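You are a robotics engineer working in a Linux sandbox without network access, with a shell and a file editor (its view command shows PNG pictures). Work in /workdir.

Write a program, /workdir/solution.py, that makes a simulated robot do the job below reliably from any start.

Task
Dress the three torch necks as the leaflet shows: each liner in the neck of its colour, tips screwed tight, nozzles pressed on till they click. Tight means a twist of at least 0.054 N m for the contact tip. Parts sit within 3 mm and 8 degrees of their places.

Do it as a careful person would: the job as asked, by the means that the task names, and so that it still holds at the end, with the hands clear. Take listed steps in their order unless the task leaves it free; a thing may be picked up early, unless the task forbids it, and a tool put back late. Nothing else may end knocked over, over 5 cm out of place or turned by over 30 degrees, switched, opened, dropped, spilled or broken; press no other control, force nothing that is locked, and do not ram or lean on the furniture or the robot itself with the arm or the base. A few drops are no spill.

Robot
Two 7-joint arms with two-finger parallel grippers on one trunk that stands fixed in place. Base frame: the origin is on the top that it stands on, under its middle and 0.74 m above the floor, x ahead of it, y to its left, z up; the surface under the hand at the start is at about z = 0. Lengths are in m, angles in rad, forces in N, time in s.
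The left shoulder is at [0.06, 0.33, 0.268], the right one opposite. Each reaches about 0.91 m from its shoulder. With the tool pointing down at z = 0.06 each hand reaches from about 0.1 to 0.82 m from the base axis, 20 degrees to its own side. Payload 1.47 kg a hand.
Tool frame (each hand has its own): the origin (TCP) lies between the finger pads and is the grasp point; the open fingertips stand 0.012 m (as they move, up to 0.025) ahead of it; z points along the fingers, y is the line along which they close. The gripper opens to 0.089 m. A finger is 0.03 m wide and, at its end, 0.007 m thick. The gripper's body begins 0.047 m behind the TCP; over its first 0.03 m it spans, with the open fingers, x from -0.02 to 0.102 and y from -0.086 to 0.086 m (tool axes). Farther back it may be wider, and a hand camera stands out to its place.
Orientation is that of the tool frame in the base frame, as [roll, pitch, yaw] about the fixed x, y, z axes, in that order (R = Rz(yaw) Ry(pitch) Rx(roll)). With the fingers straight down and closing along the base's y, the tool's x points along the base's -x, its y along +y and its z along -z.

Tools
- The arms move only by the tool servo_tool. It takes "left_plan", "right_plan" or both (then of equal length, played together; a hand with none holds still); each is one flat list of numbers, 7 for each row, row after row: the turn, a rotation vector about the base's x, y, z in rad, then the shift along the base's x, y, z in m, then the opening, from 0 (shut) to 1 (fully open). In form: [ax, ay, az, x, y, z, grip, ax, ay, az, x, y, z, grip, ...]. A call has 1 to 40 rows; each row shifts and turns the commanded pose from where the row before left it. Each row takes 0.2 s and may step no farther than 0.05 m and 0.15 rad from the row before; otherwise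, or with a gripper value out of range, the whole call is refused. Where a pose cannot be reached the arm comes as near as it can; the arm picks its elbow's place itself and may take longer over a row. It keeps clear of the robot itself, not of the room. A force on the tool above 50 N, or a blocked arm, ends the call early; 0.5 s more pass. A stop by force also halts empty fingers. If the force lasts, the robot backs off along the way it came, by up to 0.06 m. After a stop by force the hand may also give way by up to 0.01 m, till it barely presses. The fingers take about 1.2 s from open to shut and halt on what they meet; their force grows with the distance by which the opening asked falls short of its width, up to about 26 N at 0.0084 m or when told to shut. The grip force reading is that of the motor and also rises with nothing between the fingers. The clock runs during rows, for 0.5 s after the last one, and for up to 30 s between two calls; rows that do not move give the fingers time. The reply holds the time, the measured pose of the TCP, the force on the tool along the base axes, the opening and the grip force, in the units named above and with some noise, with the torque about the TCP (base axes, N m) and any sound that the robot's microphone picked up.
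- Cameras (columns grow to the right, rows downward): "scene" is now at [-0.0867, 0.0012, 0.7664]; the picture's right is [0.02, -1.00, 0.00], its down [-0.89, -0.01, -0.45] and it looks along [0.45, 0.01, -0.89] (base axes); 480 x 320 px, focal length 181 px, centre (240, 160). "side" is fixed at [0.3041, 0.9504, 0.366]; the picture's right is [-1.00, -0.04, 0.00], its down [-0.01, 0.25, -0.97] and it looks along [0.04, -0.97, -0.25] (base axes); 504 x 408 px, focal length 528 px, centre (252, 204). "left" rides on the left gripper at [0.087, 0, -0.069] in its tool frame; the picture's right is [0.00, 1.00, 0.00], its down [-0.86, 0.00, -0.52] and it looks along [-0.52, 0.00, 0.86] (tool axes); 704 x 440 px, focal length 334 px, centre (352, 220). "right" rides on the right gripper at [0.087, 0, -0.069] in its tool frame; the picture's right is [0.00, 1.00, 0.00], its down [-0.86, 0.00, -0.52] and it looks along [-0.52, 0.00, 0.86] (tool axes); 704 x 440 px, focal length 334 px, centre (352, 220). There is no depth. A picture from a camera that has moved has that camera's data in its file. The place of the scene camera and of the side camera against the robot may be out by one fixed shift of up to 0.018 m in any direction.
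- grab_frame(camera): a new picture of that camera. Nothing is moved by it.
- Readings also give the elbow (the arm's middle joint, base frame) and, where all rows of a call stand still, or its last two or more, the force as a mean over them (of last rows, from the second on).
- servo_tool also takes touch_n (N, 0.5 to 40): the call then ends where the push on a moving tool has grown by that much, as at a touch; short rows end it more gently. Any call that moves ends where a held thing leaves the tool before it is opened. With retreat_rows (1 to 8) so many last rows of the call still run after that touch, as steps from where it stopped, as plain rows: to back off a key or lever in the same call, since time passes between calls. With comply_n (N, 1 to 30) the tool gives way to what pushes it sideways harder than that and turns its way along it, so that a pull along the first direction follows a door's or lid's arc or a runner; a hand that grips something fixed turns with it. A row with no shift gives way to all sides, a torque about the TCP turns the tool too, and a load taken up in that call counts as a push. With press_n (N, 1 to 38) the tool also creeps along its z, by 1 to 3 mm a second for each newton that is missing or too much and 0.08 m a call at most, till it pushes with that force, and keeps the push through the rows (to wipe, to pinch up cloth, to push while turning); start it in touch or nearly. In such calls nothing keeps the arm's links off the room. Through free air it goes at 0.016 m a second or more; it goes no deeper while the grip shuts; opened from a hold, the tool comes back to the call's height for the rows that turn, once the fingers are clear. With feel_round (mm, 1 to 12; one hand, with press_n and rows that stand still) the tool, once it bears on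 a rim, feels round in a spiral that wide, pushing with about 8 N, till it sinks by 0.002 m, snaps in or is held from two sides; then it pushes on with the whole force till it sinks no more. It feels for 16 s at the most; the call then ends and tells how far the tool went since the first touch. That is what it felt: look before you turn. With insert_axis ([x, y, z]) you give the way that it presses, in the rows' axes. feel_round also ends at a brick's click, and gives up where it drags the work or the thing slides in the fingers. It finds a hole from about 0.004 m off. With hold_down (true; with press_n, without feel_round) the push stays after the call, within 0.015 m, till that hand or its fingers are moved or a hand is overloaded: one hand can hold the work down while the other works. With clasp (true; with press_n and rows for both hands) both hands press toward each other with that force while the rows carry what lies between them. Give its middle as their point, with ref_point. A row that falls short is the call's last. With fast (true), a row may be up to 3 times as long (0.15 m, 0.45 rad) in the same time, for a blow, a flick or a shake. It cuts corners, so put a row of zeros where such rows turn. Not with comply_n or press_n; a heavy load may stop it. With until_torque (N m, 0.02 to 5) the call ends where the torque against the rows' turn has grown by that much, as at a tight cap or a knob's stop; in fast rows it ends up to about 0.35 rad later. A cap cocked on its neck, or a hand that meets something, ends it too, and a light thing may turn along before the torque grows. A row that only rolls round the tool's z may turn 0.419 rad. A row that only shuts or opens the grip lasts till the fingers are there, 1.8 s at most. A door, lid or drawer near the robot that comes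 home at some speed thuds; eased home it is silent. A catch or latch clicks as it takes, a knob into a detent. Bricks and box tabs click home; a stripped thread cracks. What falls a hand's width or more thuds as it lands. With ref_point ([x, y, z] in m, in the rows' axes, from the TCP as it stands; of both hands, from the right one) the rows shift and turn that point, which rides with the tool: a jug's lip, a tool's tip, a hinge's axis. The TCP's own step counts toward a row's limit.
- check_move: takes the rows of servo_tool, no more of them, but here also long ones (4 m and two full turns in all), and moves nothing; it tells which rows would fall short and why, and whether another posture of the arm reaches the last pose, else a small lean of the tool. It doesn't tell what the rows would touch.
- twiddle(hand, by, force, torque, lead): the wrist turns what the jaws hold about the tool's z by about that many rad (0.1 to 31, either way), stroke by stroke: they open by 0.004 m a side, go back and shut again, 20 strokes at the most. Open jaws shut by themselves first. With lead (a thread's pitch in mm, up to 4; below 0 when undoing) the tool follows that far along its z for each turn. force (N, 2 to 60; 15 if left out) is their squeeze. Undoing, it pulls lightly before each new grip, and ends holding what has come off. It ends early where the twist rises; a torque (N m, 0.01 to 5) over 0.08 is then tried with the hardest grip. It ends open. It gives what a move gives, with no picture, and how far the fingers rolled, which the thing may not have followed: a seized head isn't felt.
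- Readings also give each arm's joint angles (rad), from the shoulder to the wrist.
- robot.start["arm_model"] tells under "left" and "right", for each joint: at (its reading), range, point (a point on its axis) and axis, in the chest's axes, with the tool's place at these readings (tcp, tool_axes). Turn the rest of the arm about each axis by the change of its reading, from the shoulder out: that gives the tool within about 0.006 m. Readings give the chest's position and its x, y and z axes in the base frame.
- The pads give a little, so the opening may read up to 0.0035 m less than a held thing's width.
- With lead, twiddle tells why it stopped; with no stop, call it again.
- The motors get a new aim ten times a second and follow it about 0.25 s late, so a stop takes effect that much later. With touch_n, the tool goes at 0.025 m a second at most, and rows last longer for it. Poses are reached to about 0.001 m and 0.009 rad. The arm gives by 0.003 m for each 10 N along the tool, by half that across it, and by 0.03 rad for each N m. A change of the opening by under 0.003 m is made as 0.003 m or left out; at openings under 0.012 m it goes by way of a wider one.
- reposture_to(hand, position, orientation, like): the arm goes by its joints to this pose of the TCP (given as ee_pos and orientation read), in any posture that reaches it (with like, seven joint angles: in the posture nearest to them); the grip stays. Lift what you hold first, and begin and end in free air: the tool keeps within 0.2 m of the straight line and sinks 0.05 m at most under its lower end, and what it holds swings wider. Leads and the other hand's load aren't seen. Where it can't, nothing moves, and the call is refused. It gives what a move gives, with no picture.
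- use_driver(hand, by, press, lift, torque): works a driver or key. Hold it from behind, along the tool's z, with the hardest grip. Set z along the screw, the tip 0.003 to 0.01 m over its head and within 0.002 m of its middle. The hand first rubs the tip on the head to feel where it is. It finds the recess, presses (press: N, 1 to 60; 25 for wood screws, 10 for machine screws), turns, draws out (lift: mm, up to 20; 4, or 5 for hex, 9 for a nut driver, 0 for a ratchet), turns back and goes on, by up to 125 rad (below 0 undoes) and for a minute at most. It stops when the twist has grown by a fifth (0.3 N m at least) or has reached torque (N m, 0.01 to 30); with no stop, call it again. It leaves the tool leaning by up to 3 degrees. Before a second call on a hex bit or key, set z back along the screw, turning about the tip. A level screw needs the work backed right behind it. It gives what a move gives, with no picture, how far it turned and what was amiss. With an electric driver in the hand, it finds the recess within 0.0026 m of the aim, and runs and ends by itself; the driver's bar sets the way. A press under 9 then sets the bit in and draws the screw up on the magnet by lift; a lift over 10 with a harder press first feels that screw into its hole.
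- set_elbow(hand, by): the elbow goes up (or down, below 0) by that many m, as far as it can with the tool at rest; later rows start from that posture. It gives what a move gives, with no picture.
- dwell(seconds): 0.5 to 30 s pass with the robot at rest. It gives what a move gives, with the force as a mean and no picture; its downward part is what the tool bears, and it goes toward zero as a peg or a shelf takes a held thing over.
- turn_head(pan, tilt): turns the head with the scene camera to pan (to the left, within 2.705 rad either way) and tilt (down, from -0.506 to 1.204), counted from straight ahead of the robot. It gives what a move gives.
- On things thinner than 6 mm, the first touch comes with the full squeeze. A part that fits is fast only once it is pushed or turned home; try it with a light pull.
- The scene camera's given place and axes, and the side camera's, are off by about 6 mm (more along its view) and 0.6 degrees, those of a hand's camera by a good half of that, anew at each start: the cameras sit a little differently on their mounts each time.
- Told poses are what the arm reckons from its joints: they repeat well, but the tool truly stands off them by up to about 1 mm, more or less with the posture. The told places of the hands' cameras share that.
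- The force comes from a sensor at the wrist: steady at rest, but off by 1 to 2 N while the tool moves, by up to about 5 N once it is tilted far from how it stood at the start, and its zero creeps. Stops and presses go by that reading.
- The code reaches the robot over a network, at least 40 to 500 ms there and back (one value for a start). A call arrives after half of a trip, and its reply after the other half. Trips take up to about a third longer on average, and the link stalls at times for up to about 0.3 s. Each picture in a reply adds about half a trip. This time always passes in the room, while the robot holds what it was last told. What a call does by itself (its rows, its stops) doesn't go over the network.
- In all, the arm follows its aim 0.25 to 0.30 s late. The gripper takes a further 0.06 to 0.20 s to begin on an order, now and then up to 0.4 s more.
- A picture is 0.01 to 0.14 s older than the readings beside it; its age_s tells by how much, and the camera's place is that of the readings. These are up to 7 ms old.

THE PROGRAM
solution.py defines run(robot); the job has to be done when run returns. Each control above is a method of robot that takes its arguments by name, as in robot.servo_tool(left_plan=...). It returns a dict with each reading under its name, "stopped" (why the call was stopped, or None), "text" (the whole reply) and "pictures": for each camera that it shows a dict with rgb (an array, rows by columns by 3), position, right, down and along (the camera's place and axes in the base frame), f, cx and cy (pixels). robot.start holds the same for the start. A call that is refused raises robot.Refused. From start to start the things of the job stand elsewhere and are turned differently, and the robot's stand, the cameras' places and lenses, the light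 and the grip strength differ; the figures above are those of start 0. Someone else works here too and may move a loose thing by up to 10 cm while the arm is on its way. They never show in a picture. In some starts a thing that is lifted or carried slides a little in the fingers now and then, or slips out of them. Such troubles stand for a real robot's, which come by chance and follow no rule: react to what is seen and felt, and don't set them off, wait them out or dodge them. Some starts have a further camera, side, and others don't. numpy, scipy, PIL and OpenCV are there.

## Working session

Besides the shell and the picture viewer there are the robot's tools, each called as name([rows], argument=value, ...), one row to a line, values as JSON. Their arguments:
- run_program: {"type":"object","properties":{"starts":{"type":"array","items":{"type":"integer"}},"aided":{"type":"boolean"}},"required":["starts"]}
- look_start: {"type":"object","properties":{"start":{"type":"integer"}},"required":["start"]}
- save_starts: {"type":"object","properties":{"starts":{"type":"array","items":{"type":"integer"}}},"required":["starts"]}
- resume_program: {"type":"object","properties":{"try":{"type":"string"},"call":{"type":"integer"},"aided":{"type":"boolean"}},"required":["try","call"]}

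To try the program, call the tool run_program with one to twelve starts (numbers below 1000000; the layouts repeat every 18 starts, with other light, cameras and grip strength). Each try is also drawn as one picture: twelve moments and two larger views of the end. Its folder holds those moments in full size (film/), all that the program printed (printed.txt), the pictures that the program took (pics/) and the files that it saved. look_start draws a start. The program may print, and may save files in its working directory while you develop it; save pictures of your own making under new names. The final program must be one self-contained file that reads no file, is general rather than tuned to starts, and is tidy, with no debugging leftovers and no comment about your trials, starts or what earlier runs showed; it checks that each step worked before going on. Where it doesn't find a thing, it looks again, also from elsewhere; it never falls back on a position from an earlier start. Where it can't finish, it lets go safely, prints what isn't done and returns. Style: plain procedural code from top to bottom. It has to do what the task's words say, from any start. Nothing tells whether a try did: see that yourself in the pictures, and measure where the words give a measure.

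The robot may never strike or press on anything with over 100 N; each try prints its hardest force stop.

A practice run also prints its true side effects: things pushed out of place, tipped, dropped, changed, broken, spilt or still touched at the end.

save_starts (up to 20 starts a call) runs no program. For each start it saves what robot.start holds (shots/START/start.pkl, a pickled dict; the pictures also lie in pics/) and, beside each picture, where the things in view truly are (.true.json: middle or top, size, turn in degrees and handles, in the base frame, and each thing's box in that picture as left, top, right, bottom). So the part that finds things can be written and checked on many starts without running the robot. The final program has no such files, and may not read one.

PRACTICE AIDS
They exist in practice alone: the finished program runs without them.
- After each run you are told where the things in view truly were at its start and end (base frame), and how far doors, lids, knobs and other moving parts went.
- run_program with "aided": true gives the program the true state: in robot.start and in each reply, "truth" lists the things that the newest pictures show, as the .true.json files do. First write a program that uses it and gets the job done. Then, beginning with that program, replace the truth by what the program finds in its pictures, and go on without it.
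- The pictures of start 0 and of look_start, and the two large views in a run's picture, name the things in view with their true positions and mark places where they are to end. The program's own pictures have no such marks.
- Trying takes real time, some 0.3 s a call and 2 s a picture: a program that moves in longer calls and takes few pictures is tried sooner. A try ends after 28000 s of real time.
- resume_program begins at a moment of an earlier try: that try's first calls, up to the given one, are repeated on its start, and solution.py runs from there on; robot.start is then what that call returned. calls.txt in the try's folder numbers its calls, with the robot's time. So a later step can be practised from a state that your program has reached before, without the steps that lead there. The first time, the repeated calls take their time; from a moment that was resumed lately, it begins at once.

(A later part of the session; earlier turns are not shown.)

View /workdir/v/scenes0.png

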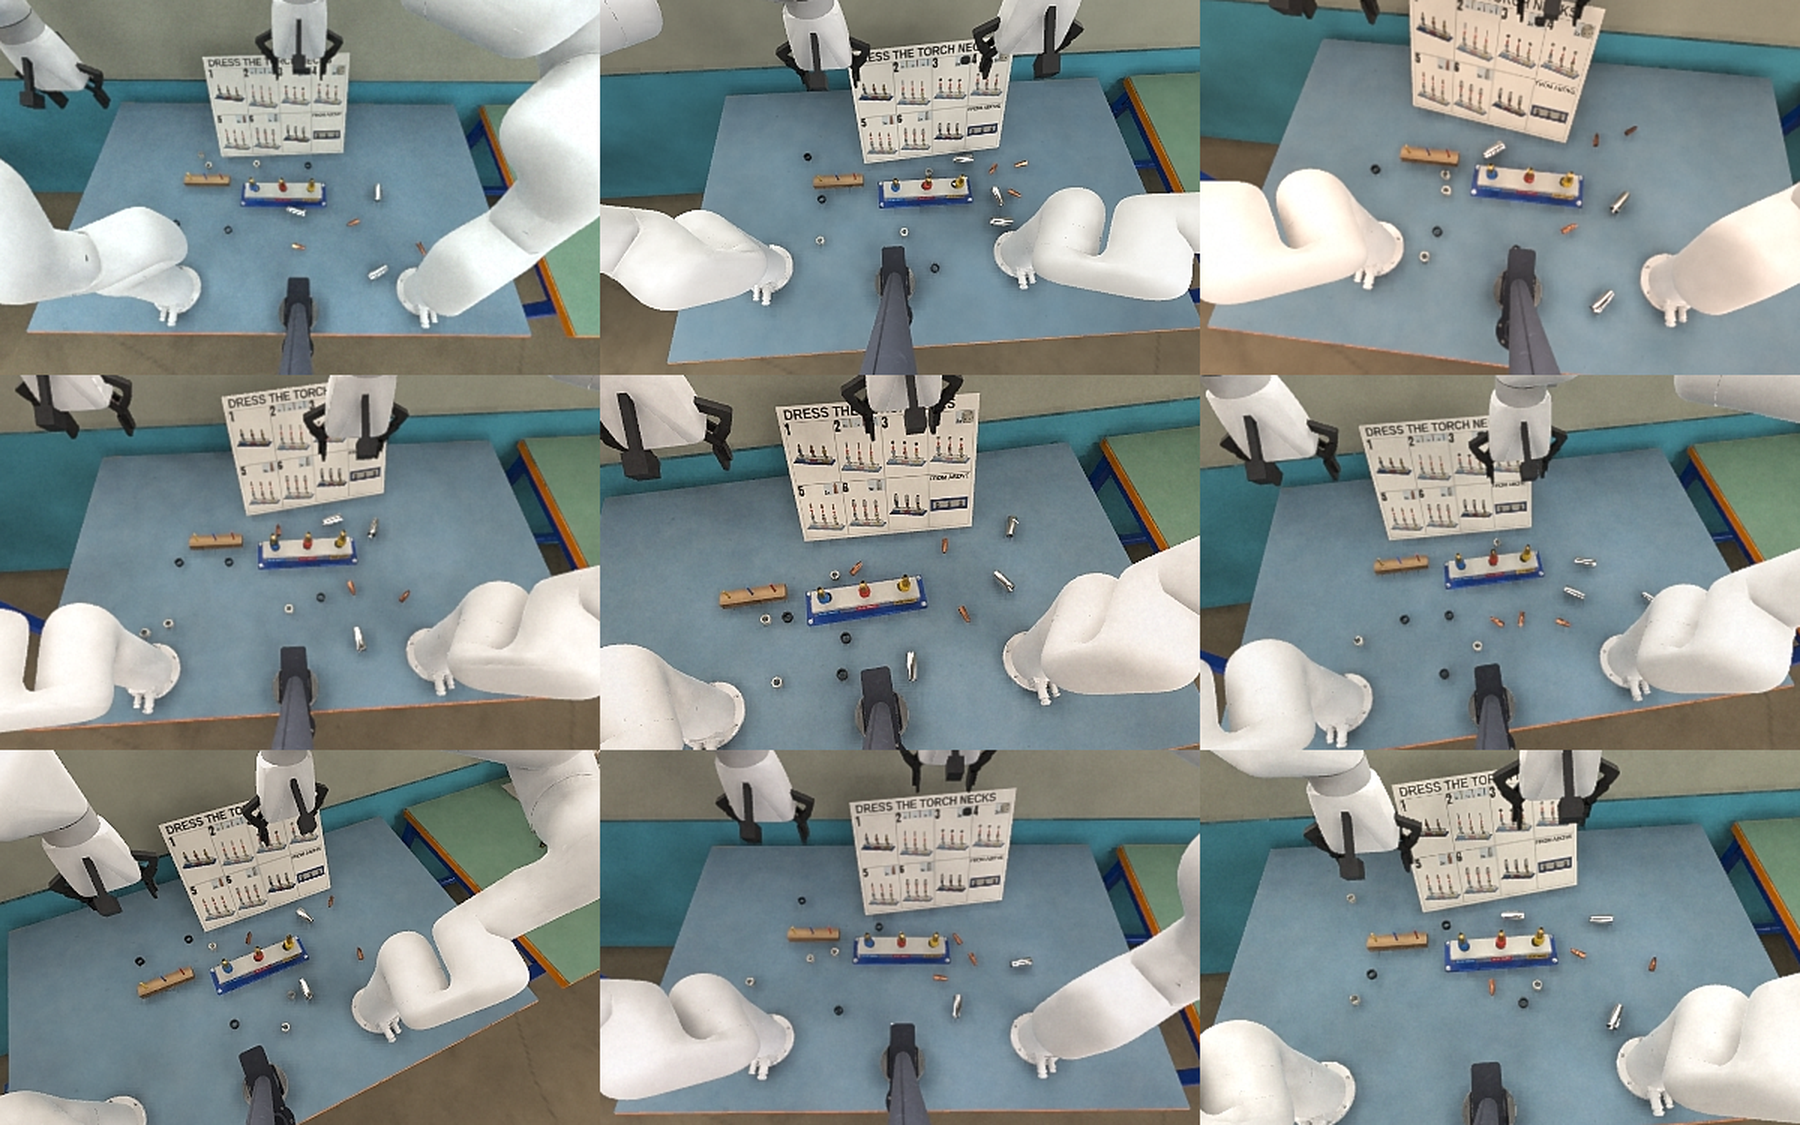

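View /workdir/v/scenes1.png

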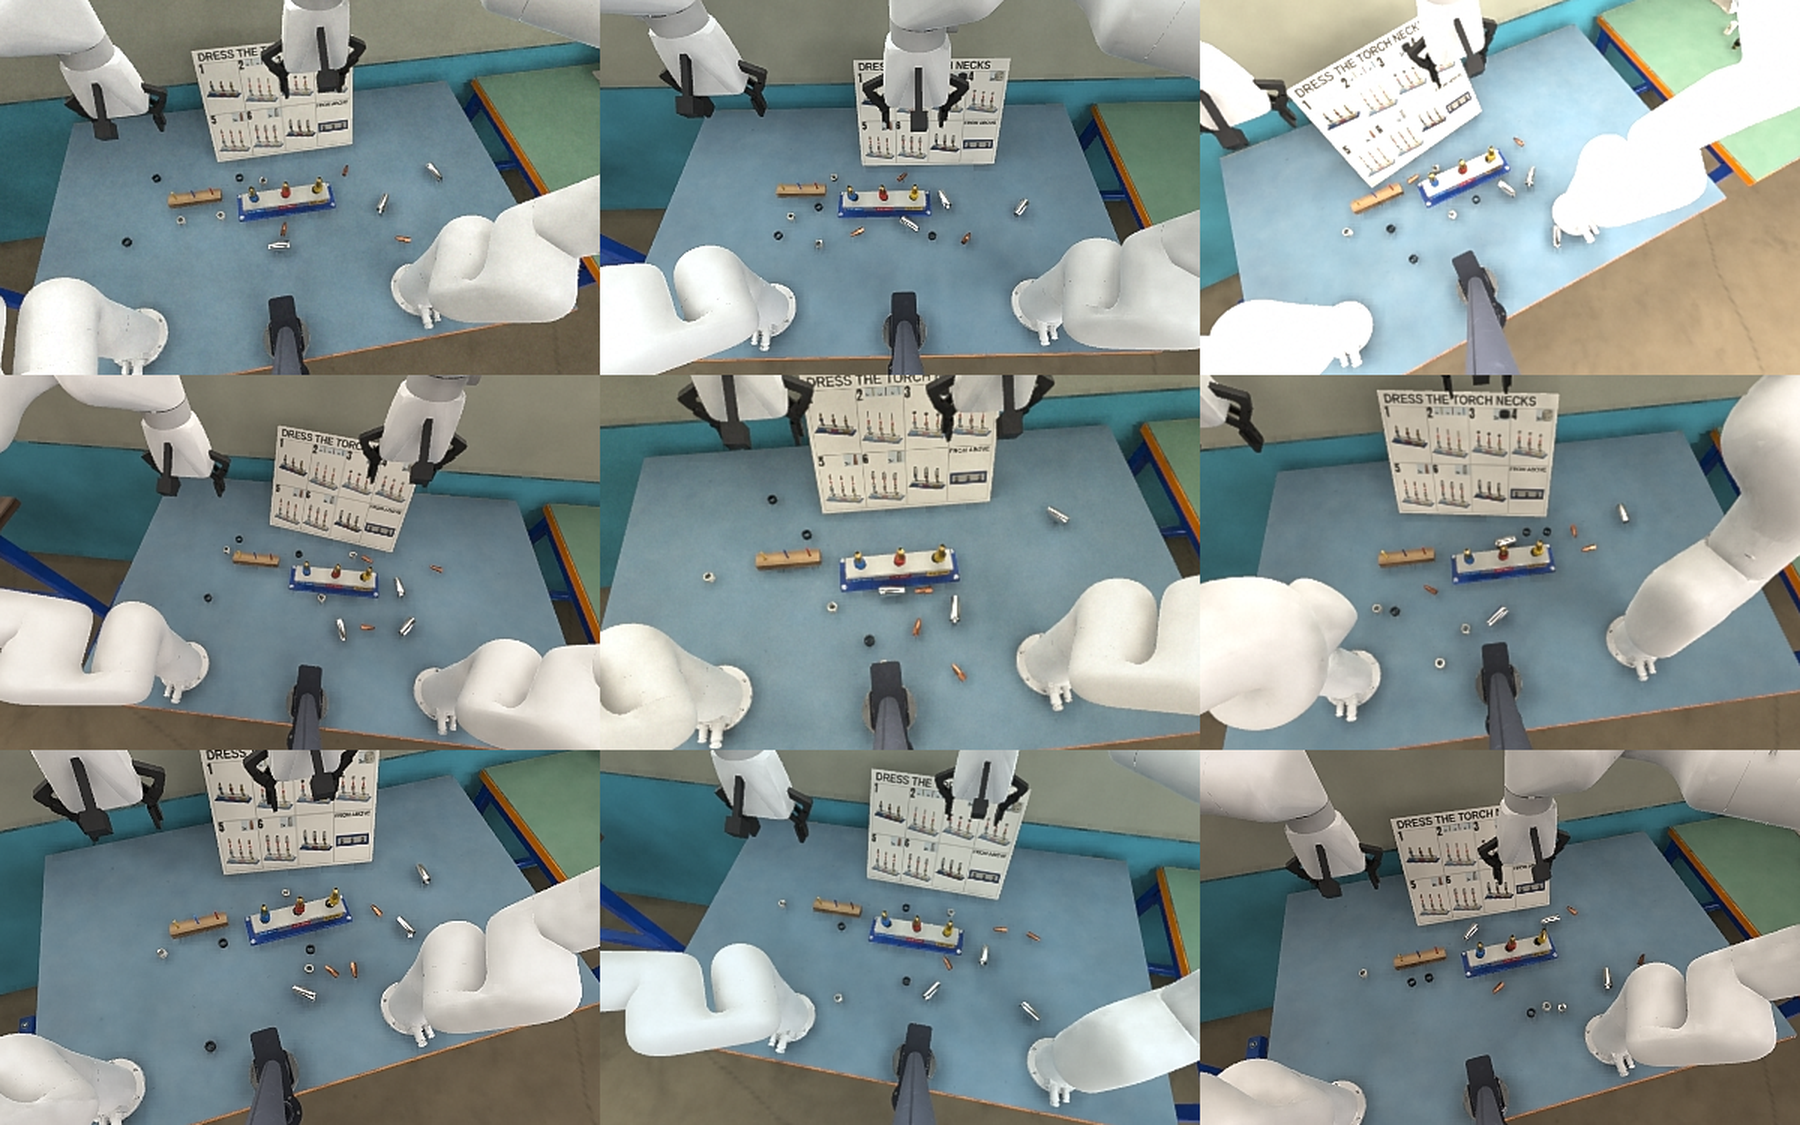

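```bash
cd /workdir; cat > dev/b.py <<'E'
import json,glob
for i in range(18):
    T={}
    for f in glob.glob(f'shots/{i}/pics/*.true.json'):
        for t in json.load(open(f))['things']:
            T[(t['name'],tuple(t['centre']))]=t
    print('--',i,len(T))
    names=sorted(set(k[0] for k in T))
    short={'blue wire liner':'B','red wire liner':'R','yellow wire liner':'Y'}
    s=''
    for n in names:
        L=[t for k,t in T.items() if k[0]==n]
        s+=' '+short.get(n,n.split()[-1])+':'+' '.join('(%d,%d%s)'%(t['centre'][0]*1000,t['centre'][1]*1000,(',%d'%t['yaw'] if t['tilt'] or n=='leaflet' else '')) for t in L)
    print(s)
    if i==0: sizes={k[0]:(t['size'],t['foot_top_z']) for k,t in T.items()}
    else:
        for k,t in T.items():
            if k[0] not in sizes or sizes[k[0]]!=(t['size'],t['foot_top_z']): print('   DIFF',k,t['size'],t['foot_top_z'],t['tilt'])
E
python3 dev/b.py
```

```text
-- 0 16
 B:(405,300) tip:(183,0,-104) (261,-163,114) (180,-356,-160) diffuser:(512,340) (465,307) (474,145) ring:(471,-28) (235,213) (254,375) leaflet:(614,65,-87) nozzle:(361,-248,172) (109,-220,-59) (293,12,71) R:(405,250) Y:(405,350)
-- 1 16
 B:(305,150) tip:(332,-397,102) (320,-311,142) (237,-360,-123) diffuser:(128,197) (321,-117) (138,-31) ring:(399,249) (253,199) (35,-106) leaflet:(478,-127,-86) nozzle:(227,-305,-169) (354,-224,-179) (152,-303,-91) R:(305,100) Y:(305,200)
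   DIFF ('plated nozzle', (0.354, -0.224, 0.013)) [0.026, 0.026, 0.054] [-0.003, 0.029] 90
-- 2 16
 B:(305,250) tip:(407,-164,-5) (159,-106,-57) (445,-255,-50) diffuser:(54,214) (261,204) (219,194) ring:(93,11) (115,198) (257,380) leaflet:(518,104,-99) nozzle:(2,-183,-40) (339,94,133) (237,-223,-34) R:(305,200) Y:(305,300)
-- 3 16
 B:(405,200) tip:(439,28,2) (214,-293,-45) (242,-160,-170) diffuser:(152,360) (195,7) (172,305) ring:(341,164) (222,-77) (348,299) leaflet:(622,-75,-81) nozzle:(106,-158,6) (457,-128,109) (426,-245,-23) R:(405,150) Y:(405,250)
-- 4 16
 B:(305,250) tip:(185,-212,-167) (369,-208,164) (342,13,-43) diffuser:(329,65) (101,202) (244,224) ring:(243,178) (97,70) (174,55) leaflet:(525,-84,-93) nozzle:(393,-383,155) (249,-319,27) (87,-74,174) R:(305,200) Y:(305,300)
-- 5 15
 B:(405,200) tip:(203,-38,50) (175,-204,-122) (201,-101,162) diffuser:(441,-72) (146,17) (200,305) ring:(238,81) (242,194) leaflet:(591,26,-92) nozzle:(201,-443,41) (249,-249,-125) (339,-303,70) R:(405,150) Y:(405,250)
-- 6 16
 B:(355,150) tip:(222,-374,-16) (401,-101,-30) (422,-382,142) diffuser:(111,-94) (185,-142) (414,4) ring:(468,62) (172,21) (453,206) leaflet:(571,-198,-90) nozzle:(399,-282,-158) (183,-184,1) (114,-411,-160) R:(355,100) Y:(355,200)
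-- 7 16
 B:(355,250) tip:(277,-198,-163) (222,-104,-99) (344,-160,28) diffuser:(300,187) (280,253) (212,403) ring:(385,65) (481,304) (133,163) leaflet:(550,-89,-83) nozzle:(262,-326,100) (140,-140,168) (141,-395,-93) R:(355,200) Y:(355,300)
-- 8 16
 B:(405,200) tip:(341,-236,55) (297,-410,-28) (265,-22,178) diffuser:(262,-127) (260,289) (553,333) ring:(449,82) (223,-90) (323,258) leaflet:(621,-52,-82) nozzle:(458,-89,84) (430,-311,85) (172,-287,-32) R:(405,150) Y:(405,250)
-- 9 16
 B:(405,200) tip:(193,-337,70) (434,-240,-28) (273,-32,-20) diffuser:(433,6) (342,240) (339,133) ring:(459,74) (496,314) (303,379) leaflet:(626,-74,-90) nozzle:(381,-496,-165) (224,-12,87) (305,-316,-34) R:(405,150) Y:(405,250)
-- 10 16
 B:(405,300) tip:(453,-5,-49) (266,127,119) (242,-177,-38) diffuser:(232,229) (318,319) (453,208) ring:(251,-83) (350,244) (261,347) leaflet:(596,-87,-90) nozzle:(365,-125,21) (284,-22,141) (330,-344,139) R:(405,250) Y:(405,350)
   DIFF ('plated nozzle', (0.284, -0.022, 0.013)) [0.026, 0.026, 0.054] [-0.005, 0.031] 90
-- 11 16
 B:(355,150) tip:(371,36,-77) (343,-302,20) (206,-489,121) diffuser:(371,-35) (213,-20) (297,257) ring:(225,-100) (253,148) (146,122) leaflet:(545,-24,-76) nozzle:(23,-245,156) (215,-275,-42) (211,-193,-158) R:(355,100) Y:(355,200)
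-- 12 15
 B:(405,200) tip:(436,-367,69) (447,-153,-121) diffuser:(434,304) (457,-105) (294,-15) ring:(260,320) (483,273) (445,68) leaflet:(616,-42,-100) nozzle:(229,-258,143) (200,-78,-165) (356,-245,12) R:(405,150) Y:(405,250)
-- 13 16
 B:(355,200) tip:(166,-75,-20) (249,-99,88) (62,-146,30) diffuser:(90,4) (329,379) (228,104) ring:(422,161) (536,247) (146,29) leaflet:(577,-89,-90) nozzle:(252,-29,-91) (414,-452,40) (196,-160,-10) R:(355,150) Y:(355,250)
-- 14 15
 B:(355,200) tip:(257,144,53) (380,-259,-180) (321,-285,99) diffuser:(140,63) (221,276) ring:(389,-184) (395,-128) (209,233) leaflet:(569,-1,-100) nozzle:(161,-16,127) (368,-65,-81) (414,-405,-178) R:(355,150) Y:(355,250)
-- 15 16
 B:(405,100) tip:(181,-241,168) (194,-188,33) (329,-355,17) diffuser:(213,-137) (443,-139) (352,201) ring:(95,123) (341,51) (264,-155) leaflet:(617,-212,-99) nozzle:(258,-406,16) (156,-108,49) (403,-520,0) R:(405,50) Y:(405,150)
-- 16 16
 B:(405,300) tip:(283,-50,32) (420,-189,98) (412,-286,-115) diffuser:(451,-40) (395,473) (129,222) ring:(448,96) (210,54) (348,273) leaflet:(633,27,-92) nozzle:(192,-17,-32) (180,-271,-130) (324,-147,-6) R:(405,250) Y:(405,350)
-- 17 16
 B:(405,100) tip:(263,-92,123) (250,-514,-45) (467,-384,26) diffuser:(164,-241) (398,260) (179,-203) ring:(173,-159) (341,85) (339,133) leaflet:(615,-119,-93) nozzle:(216,-389,-17) (458,-58,134) (443,-303,93) R:(405,50) Y:(405,150)
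```

```bash
cd /workdir; cat > dev/lib0.py <<'E'
import numpy as np, cv2, pickle
from scipy.spatial.transform import Rotation as Rot
def rpy(o): return Rot.from_euler('xyz',o).as_matrix()
DOWN=np.diag([-1.,1.,-1.])
def Rz(a): return Rot.from_rotvec([0,0,a]).as_matrix()
def Ry(a): return Rot.from_rotvec([0,a,0]).as_matrix()
def Rx(a): return Rot.from_rotvec([a,0,0]).as_matrix()
CAM=np.array([0.087,0,-0.069]); ALONG=np.array([-0.518,0,0.855])
class H:
    def __init__(s,robot):
        s.r=robot; s.last=robot.start; s.g={h:robot.start[h+'_grip_width']/0.0888 for h in('left','right')}
    def pose(s,h): return np.array(s.last[h+'_ee_pos']),rpy(s.last[h+'_orientation'])
    def go(s,h,p,R=None,g=None,step=0.04,**kw):
        p0,R0=s.pose(h)
        if R is None: R=R0
        if g is not None: s.g[h]=g
        rv=Rot.from_matrix(R@R0.T).as_rotvec(); d=np.array(p)-p0
        n=int(max(1,np.ceil(np.linalg.norm(d)/step),np.ceil(np.linalg.norm(rv)/0.14)))
        row=list(rv/n)+list(d/n)+[min(1,s.g[h])]
        s.last=s.r.servo_tool(**{h+'_plan':[float(x) for x in row*n]},**kw)
        p1,R1=s.pose(h)
        print(h,'t',s.last['clock'],'err',np.round((p1-p)*1000,1),np.round(Rot.from_matrix(R1@R.T).as_rotvec(),3),s.last['stopped'],list(s.last['pictures']))
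        return s.last
    def look(s,h,pt,dist,yaw,pitch):
        R=Rz(yaw)@Ry(pitch)@DOWN
        p=np.array(pt)-R@(ALONG*dist+CAM)
        s.go(h,p,R)
        return s.r.grab_frame(camera=h)
E
cat dev/lib0.py > solution.py; cat >> solution.py <<'E'
def run(robot):
    h=H(robot)
    r=h.go('right',[0.35,0.0,0.36])
    print(r['text'])
    # leaflet
    for y in (0.16,-0.03):
        for (x,z) in ((0.635,0.19),(0.575,0.08)):
            r=h.look('right',[x,y,z],0.22,0,-0.45)
    print(r['text']); print(r.keys())
    h.go('right',[0.35,0.0,0.25],DOWN)
    for y in (0.13,0.05,-0.03):
        h.look('right',[0.37,y,0.07],0.16,0,0)
    h.look('right',[0.37,0.05,0.06],0.2,0,-0.5)
    h.look('right',[0.37,0.05,0.06],0.22,0,0.54)
    h.go('right',[0.3,-0.1,0.2],DOWN)
    h.look('right',[0.261,-0.163,0.006],0.13,0.4,0)
    h.look('right',[0.361,-0.248,0.013],0.15,0,0)
    h.look('right',[0.361,-0.248,0.013],0.15,1.5,0)
    h.go('right',[0.3,-0.2,0.25],DOWN)
    h.go('left',[0.3,0.35,0.25],DOWN)
    h.look('left',[0.405,0.3,0.03],0.16,0,0)
    h.look('left',[0.465,0.307,0.007],0.17,0,0)
    h.look('left',[0.254,0.375,0.006],0.13,0,0)
    h.go('left',[0.3,0.35,0.25],DOWN)
E
```

```text
(no output)
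```

run_program(starts=[0], aided=true)

```text
start 0: the program ran to its end; ended at 46 s after 36 calls; force stops 0; side effects: none; picture: runs/002_start0/film.png
truly, at the start (base frame, m): blue wire liner middle [0.405, 0.3, 0.029], turned -90.0 degrees; insulator ring middle [0.471, -0.028, 0.006], turned 171.0 degrees; gas diffuser middle [0.512, 0.34, 0.007], turned 4.0 degrees; red wire liner middle [0.405, 0.25, 0.029], turned -90.0 degrees; insulator ring middle [0.235, 0.213, 0.006], turned 19.0 degrees; gas diffuser middle [0.465, 0.307, 0.007], turned 158.0 degrees; yellow wire liner middle [0.405, 0.35, 0.029], turned -90.0 degrees; insulator ring middle [0.254, 0.375, 0.006], turned 44.0 degrees; gas diffuser middle [0.474, 0.145, 0.007], turned 175.0 degrees; contact tip middle [0.183, 0.0, 0.006], turned -104.0 degrees; plated nozzle middle [0.361, -0.248, 0.013], turned 172.0 degrees; contact tip middle [0.261, -0.163, 0.006], turned 114.0 degrees; plated nozzle middle [0.109, -0.22, 0.013], turned -59.0 degrees; contact tip middle [0.18, -0.356, 0.006], turned -160.0 degrees; plated nozzle middle [0.293, 0.012, 0.013], turned 71.0 degrees; leaflet middle [0.614, 0.065, 0.133], turned -87.0 degrees
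truly, at the end (base frame, m): blue wire liner middle [0.405, 0.3, 0.029], turned -90.0 degrees; insulator ring middle [0.471, -0.028, 0.006], turned 171.0 degrees; gas diffuser middle [0.512, 0.34, 0.007], turned 4.0 degrees; red wire liner middle [0.405, 0.25, 0.029], turned -90.0 degrees; insulator ring middle [0.235, 0.213, 0.006], turned 19.0 degrees; gas diffuser middle [0.465, 0.307, 0.007], turned 158.0 degrees; yellow wire liner middle [0.405, 0.35, 0.029], turned -90.0 degrees; insulator ring middle [0.254, 0.375, 0.006], turned 44.0 degrees; gas diffuser middle [0.474, 0.145, 0.007], turned 175.0 degrees; contact tip middle [0.183, 0.0, 0.006], turned -104.0 degrees; plated nozzle middle [0.361, -0.248, 0.013], turned 172.0 degrees; contact tip middle [0.261, -0.163, 0.006], turned 114.0 degrees; plated nozzle middle [0.109, -0.22, 0.013], turned -59.0 degrees; contact tip middle [0.18, -0.356, 0.006], turned -160.0 degrees; plated nozzle middle [0.293, 0.012, 0.013], turned 71.0 degrees; leaflet middle [0.614, 0.065, 0.133], turned -87.0 degrees
right t 1.5 err [-0.2  0.  -0.4] [ 0.    -0.002  0.   ] None []
clock: 1.5
left_ee_pos: [0.416, 0.4872, 0.3248]
left_orientation: [3.142, 0.0, 3.14]
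left_ft_force: [-0.1, 0.0, 0.0]
left_ft_torque: [-0.01, -0.02, 0.0]
left_grip_width: 0.0888
left_gripper_force: 0.0
left_joint angles: [-0.522, -0.307, 0.089, 2.075, 0.028, 1.372, 2.698]
left_elbow: [0.0289, 0.3069, 0.563]
right_ee_pos: [0.3498, 0.0, 0.3596]
right_orientation: [-3.14, 0.002, -3.14]
right_ft_force: [0.3, 0.1, 0.0]
right_ft_torque: [0.0, 0.04, 0.01]
right_grip_width: 0.0888
right_gripper_force: 0.0
right_joint angles: [0.539, -0.134, 0.284, 1.805, 0.037, 1.466, -2.325]
right_elbow: [0.0611, -0.312, 0.5649]
right joints allow a turn about the tool's z of: [5.411, -0.698]
chest position: [-0.0001, -0.0, 0.268]
chest axes: [[1.0, 0.0, 0.0], [0.0, 1.0, 0.0], [0.0, 0.0, 1.0]]
head pan, tilt: [0.016, 1.107]
right t 3.7 err [0.5 0.  0.9] [-0.003  0.003 -0.005] None []
right t 5.6 err [-0.2  0.5  0.1] [ 0.005 -0.002  0.002] None []
right t 8.0 err [-0.3 -1.  -0.7] [0.005 0.001 0.004] None []
right t 9.9 err [0.7 1.2 0.4] [-0.004 -0.     0.003] None []
taken
dict_keys(['stopped', 'text', 'taken', 'truth', 'pictures'])
right t 12.1 err [-0.1  0.1 -0.1] [-0.002 -0.007 -0.002] None []
right t 13.9 err [-0.3  0.4 -0.2] [ 0.001  0.009 -0.002] None []
right t 15.7 err [-0.3 -0.7  0.5] [ 0.004 -0.004 -0.002] None []
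right t 17.2 err [ 0.3 -0.4 -0.4] [-0.002  0.003  0.002] None []
right t 19.2 err [ 0.4  0.8 -0.1] [-0.003 -0.003 -0.003] None []
right t 21.9 err [-0.2  0.2  0.5] [0.002 0.001 0.004] None []
right t 24.0 err [-0.2 -1.  -0.9] [ 0.005  0.003 -0.006] None []
right t 25.9 err [-0.2  0.2 -0. ] [-0.001 -0.001  0.002] None []
right t 28.6 err [0.3 1.4 0.6] [ 0.002 -0.002  0.004] None []
right t 32.6 err [ 1.3 -2.1 -0.5] [-0.003 -0.005 -0.304] None []
right t 35.5 err [ 0.4 -0.2  0.5] [-0.002 -0.     0.002] None []
left t 37.4 err [-0.6  0.  -0.2] [ 0.002 -0.001 -0.002] None []
left t 39.1 err [ 0.6 -0.1  0.2] [ 0.     0.003 -0.004] None []
left t 40.8 err [-0.   0.1  0.3] [-0.    -0.004  0.006] None []
left t 43.3 err [ 29.  -10.5   5.4] [ 0.001 -0.    -0.001] None []
left t 45.6 err [-0.1 -0.1 -0.5] [-0.001  0.    -0.004] None []
```

```bash
cd /workdir; ls runs runs/002_start0 runs/002_start0/*/; cat runs/002_start0/calls.txt | cut -c1-200; cat runs/002_start0/pics/*03*.json | head -c 1500
```

```text
runs:
002_start0

runs/002_start0:
calls.txt
film
film.png
pics
printed.txt
solution.py

runs/002_start0/film/:
00_0s.png
01_6s.png
02_6s.png
03_12s.png
04_17s.png
05_24s.png
06_24s.png
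07_33s.png
08_39s.png
09_46s.png
10_46s.png
11_46s.png

runs/002_start0/pics/:
000_left.json
000_left.png
000_right.json
000_right.png
000_scene.json
000_scene.png
000_side.json
000_side.png
003_right.json
003_right.png
006_right.json
006_right.png
008_right.json
008_right.png
010_right.json
010_right.png
014_right.json
014_right.png
016_right.json
016_right.png
019_right.json
019_right.png
021_right.json
021_right.png
023_right.json
023_right.png
027_right.json
027_right.png
029_right.json
029_right.png
032_right.json
032_right.png
037_left.json
037_left.png
039_left.json
039_left.png
041_left.json
041_left.png
1 1.5 s servo_tool
2 3.7 s servo_tool
3 3.9 s grab_frame
4 5.6 s servo_tool
5 5.8 s grab_frame
6 8.0 s servo_tool
7 8.2 s grab_frame
8 9.9 s servo_tool
9 10.1 s grab_frame
10 12.1 s servo_tool
11 13.9 s servo_tool
12 14.1 s grab_frame
13 15.7 s servo_tool
14 15.9 s grab_frame
15 17.2 s servo_tool
16 17.4 s grab_frame
17 19.2 s servo_tool
18 19.4 s grab_frame
19 21.9 s servo_tool
20 22.1 s grab_frame
21 24.0 s servo_tool
22 25.9 s servo_tool
23 26.1 s grab_frame
24 28.6 s servo_tool
25 28.8 s grab_frame
26 32.6 s servo_tool
27 32.8 s grab_frame
28 35.5 s servo_tool
29 37.4 s servo_tool
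30 39.1 s servo_tool
31 39.4 s grab_frame
32 40.8 s servo_tool
33 41.0 s grab_frame
34 43.3 s servo_tool
35 43.5 s grab_frame
36 45.6 s servo_tool
{"position": [0.4515, 0.161, 0.3105], "right": [0.004, 1.0, -0.0031], "down": [0.548, 0.0004, 0.8365], "along": [0.8365, -0.005, -0.548], "f": 333.6, "cx": 352.0, "cy": 220.0, "age_s": 0.087}{"position": [0.331, -0.3205, 0.142], "right": [-0.9306, 0.3662, -0.0056], "down": [0.311, 0.7983, 0.5158], "along": [0.1934, 0.4782, -0.8567], "f": 333.6, "cx": 352.0, "cy": 220.0, "age_s": 0.073}{"position": [0.3222, 0.2997, 0.1672], "right": [0.0025, 1.0, 0.0012], "down": [0.8563, -0.0028, 0.5164], "along": [0.5164, -0.0003, -0.8563], "f": 333.6, "cx": 352.0, "cy": 220.0, "age_s": 0.069}{"position": [0.3761, 0.3065, 0.1527], "right": [-0.0068, 1.0, 0.0001], "down": [0.8541, 0.0058, 0.5203], "along": [0.5201, 0.0035, -0.8541], "f": 333.6, "cx": 352.0, "cy": 220.0, "age_s": 0.073}
```

```bash
cd /workdir; cat > dev/mont.py <<'E'
import sys,glob,cv2,numpy as np,os
# usage: mont.py out cols scale [crop=x0,y0,x1,y1] [rot] files...
a=sys.argv[1:]; out=a[0]; cols=int(a[1]); sc=float(a[2]); a=a[3:]
crop=None; rot=False
while a[0].startswith('crop=') or a[0]=='rot':
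    if a[0]=='rot': rot=True
    else: crop=list(map(int,a[0][5:].split(',')))
    a=a[1:]
ims=[]
for f in a:
    im=cv2.imread(f)
    if crop: im=im[crop[1]:crop[3],crop[0]:crop[2]]
    if rot: im=im[::-1,::-1]
    im=cv2.resize(im,None,fx=sc,fy=sc,interpolation=cv2.INTER_CUBIC if sc>1 else cv2.INTER_AREA)
    cv2.putText(im,os.path.basename(f)[:-4],(3,13),0,0.45,(0,255,255),1)
    ims.append(im)
h=max(i.shape[0] for i in ims); w=max(i.shape[1] for i in ims)
rows=(len(ims)+cols-1)//cols
M=np.zeros((rows*h,cols*w,3),np.uint8)
for k,i in enumerate(ims): M[k//cols*h:k//cols*h+i.shape[0],k%cols*w:k%cols*w+i.shape[1]]=i
cv2.imwrite(out,M)
E
P=runs/002_start0/pics; python3 dev/mont.py v/m.png 2 1.3 rot $P/003_right.png $P/008_right.png $P/006_right.png $P/010_right.png; python3 dev/mont.py v/m2.png 2 1.3 rot $P/014_right.png $P/016_right.png $P/021_right.png $P/023_right.png
```

```text
(no output)
```

View /workdir/v/m.png

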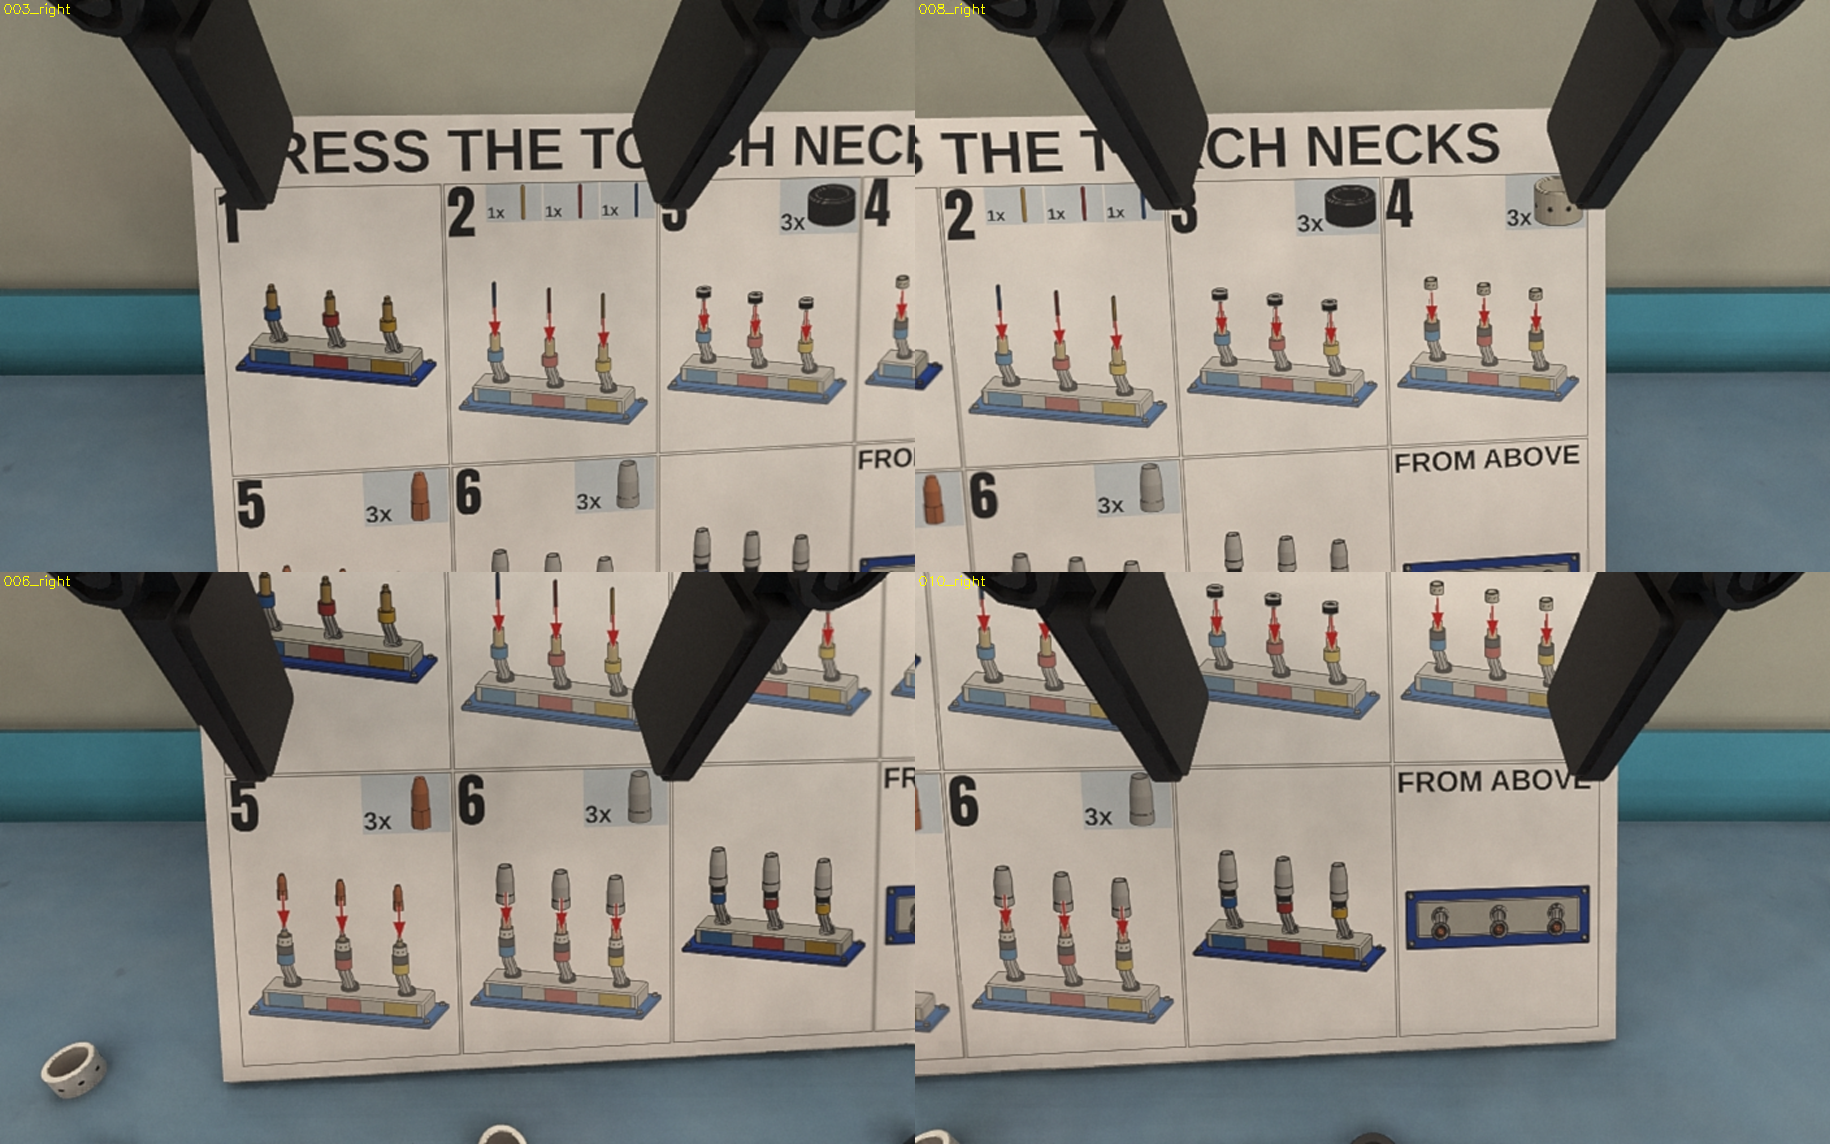

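View /workdir/v/m2.png

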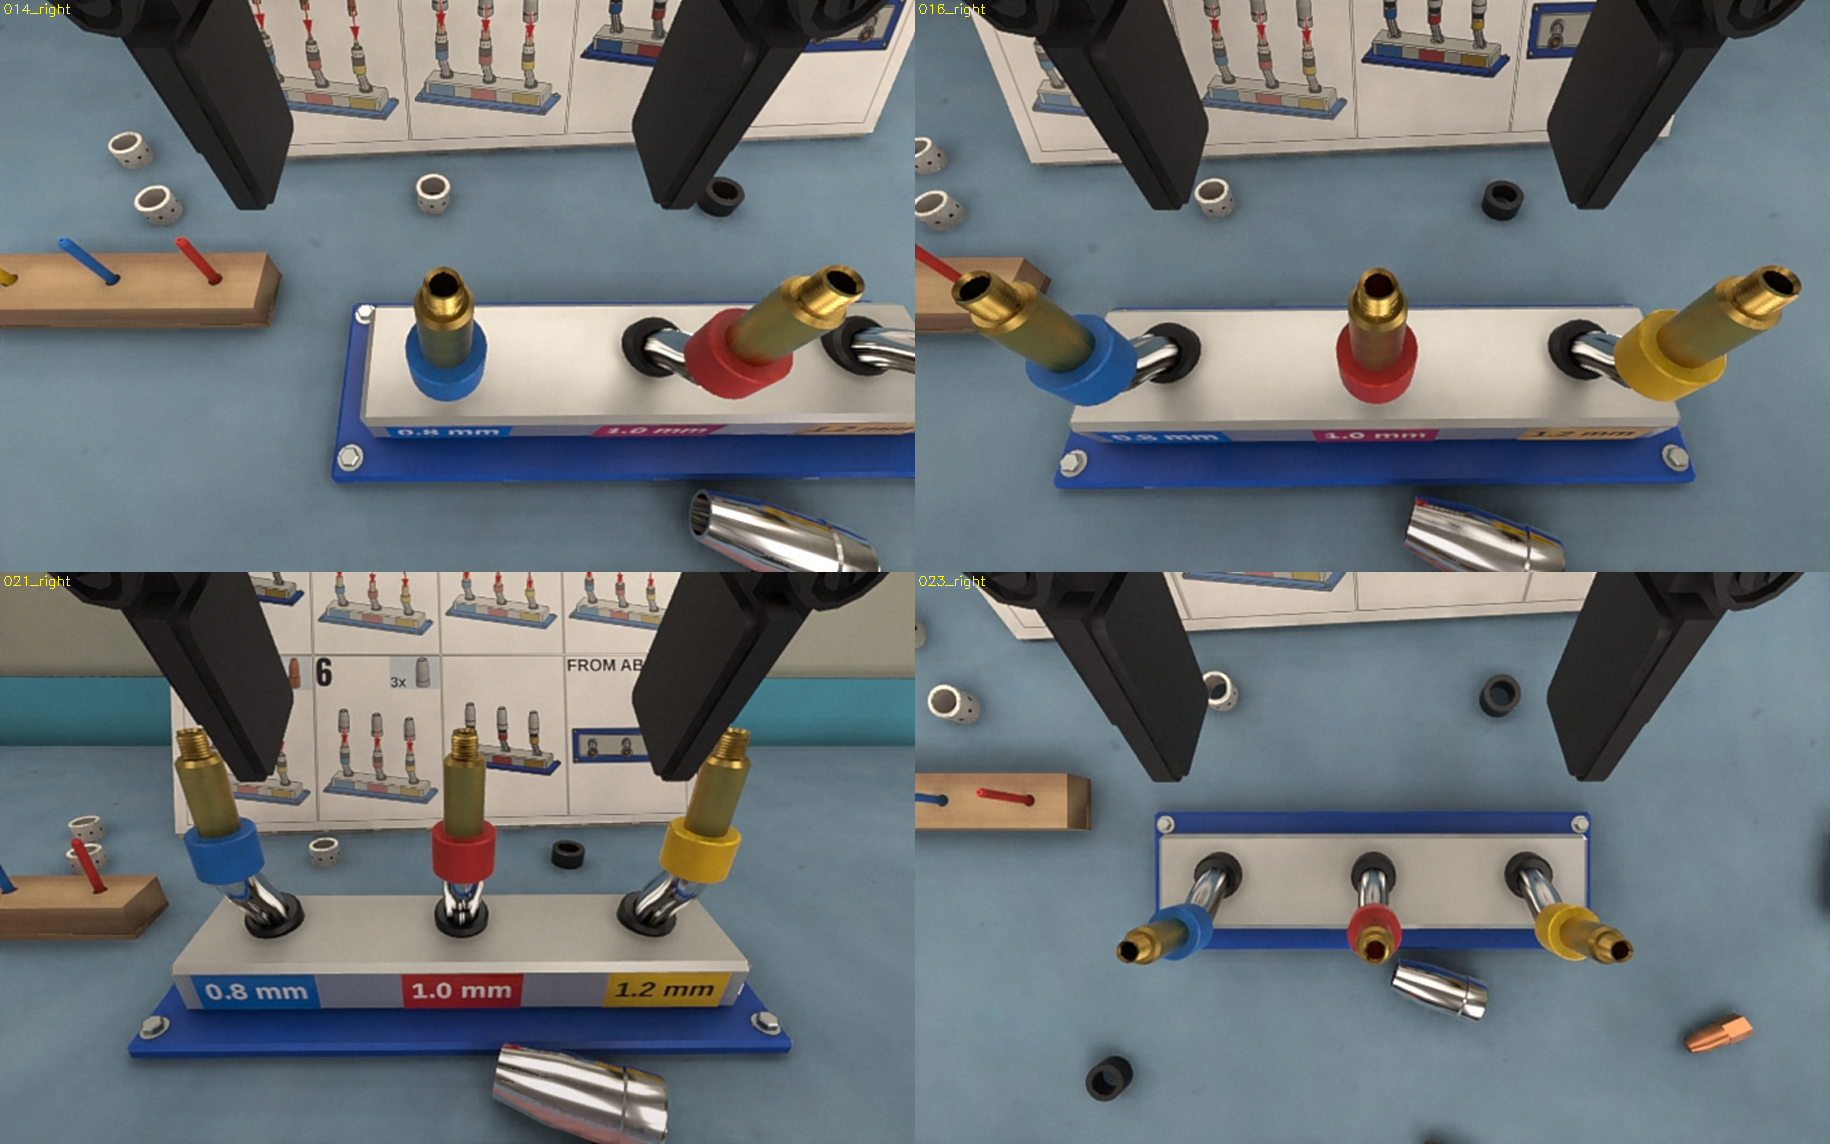

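```bash
cd /workdir; P=runs/002_start0/pics; python3 dev/mont.py v/m.png 3 2.4 crop=232,130,472,310 $P/027_right.png $P/029_right.png $P/032_right.png $P/037_left.png $P/039_left.png $P/041_left.png; python3 - <<'E'
import cv2,numpy as np
P='runs/002_start0/pics/'
a=cv2.imread(P+'021_right.png')[::-1,::-1][100:310,280:430]
b=cv2.imread(P+'008_right.png')[::-1,::-1][125:195,280:540]
c=cv2.imread(P+'016_right.png')[::-1,::-1][180:390,280:430]
a=cv2.resize(a,None,fx=4,fy=4,interpolation=cv2.INTER_CUBIC);c=cv2.resize(c,None,fx=4,fy=4,interpolation=cv2.INTER_CUBIC);b=cv2.resize(b,(1200,323),interpolation=cv2.INTER_CUBIC)
cv2.imwrite('v/m2.png',np.vstack([np.hstack([a,c]),b]))
E
```

```text
(no output)
```

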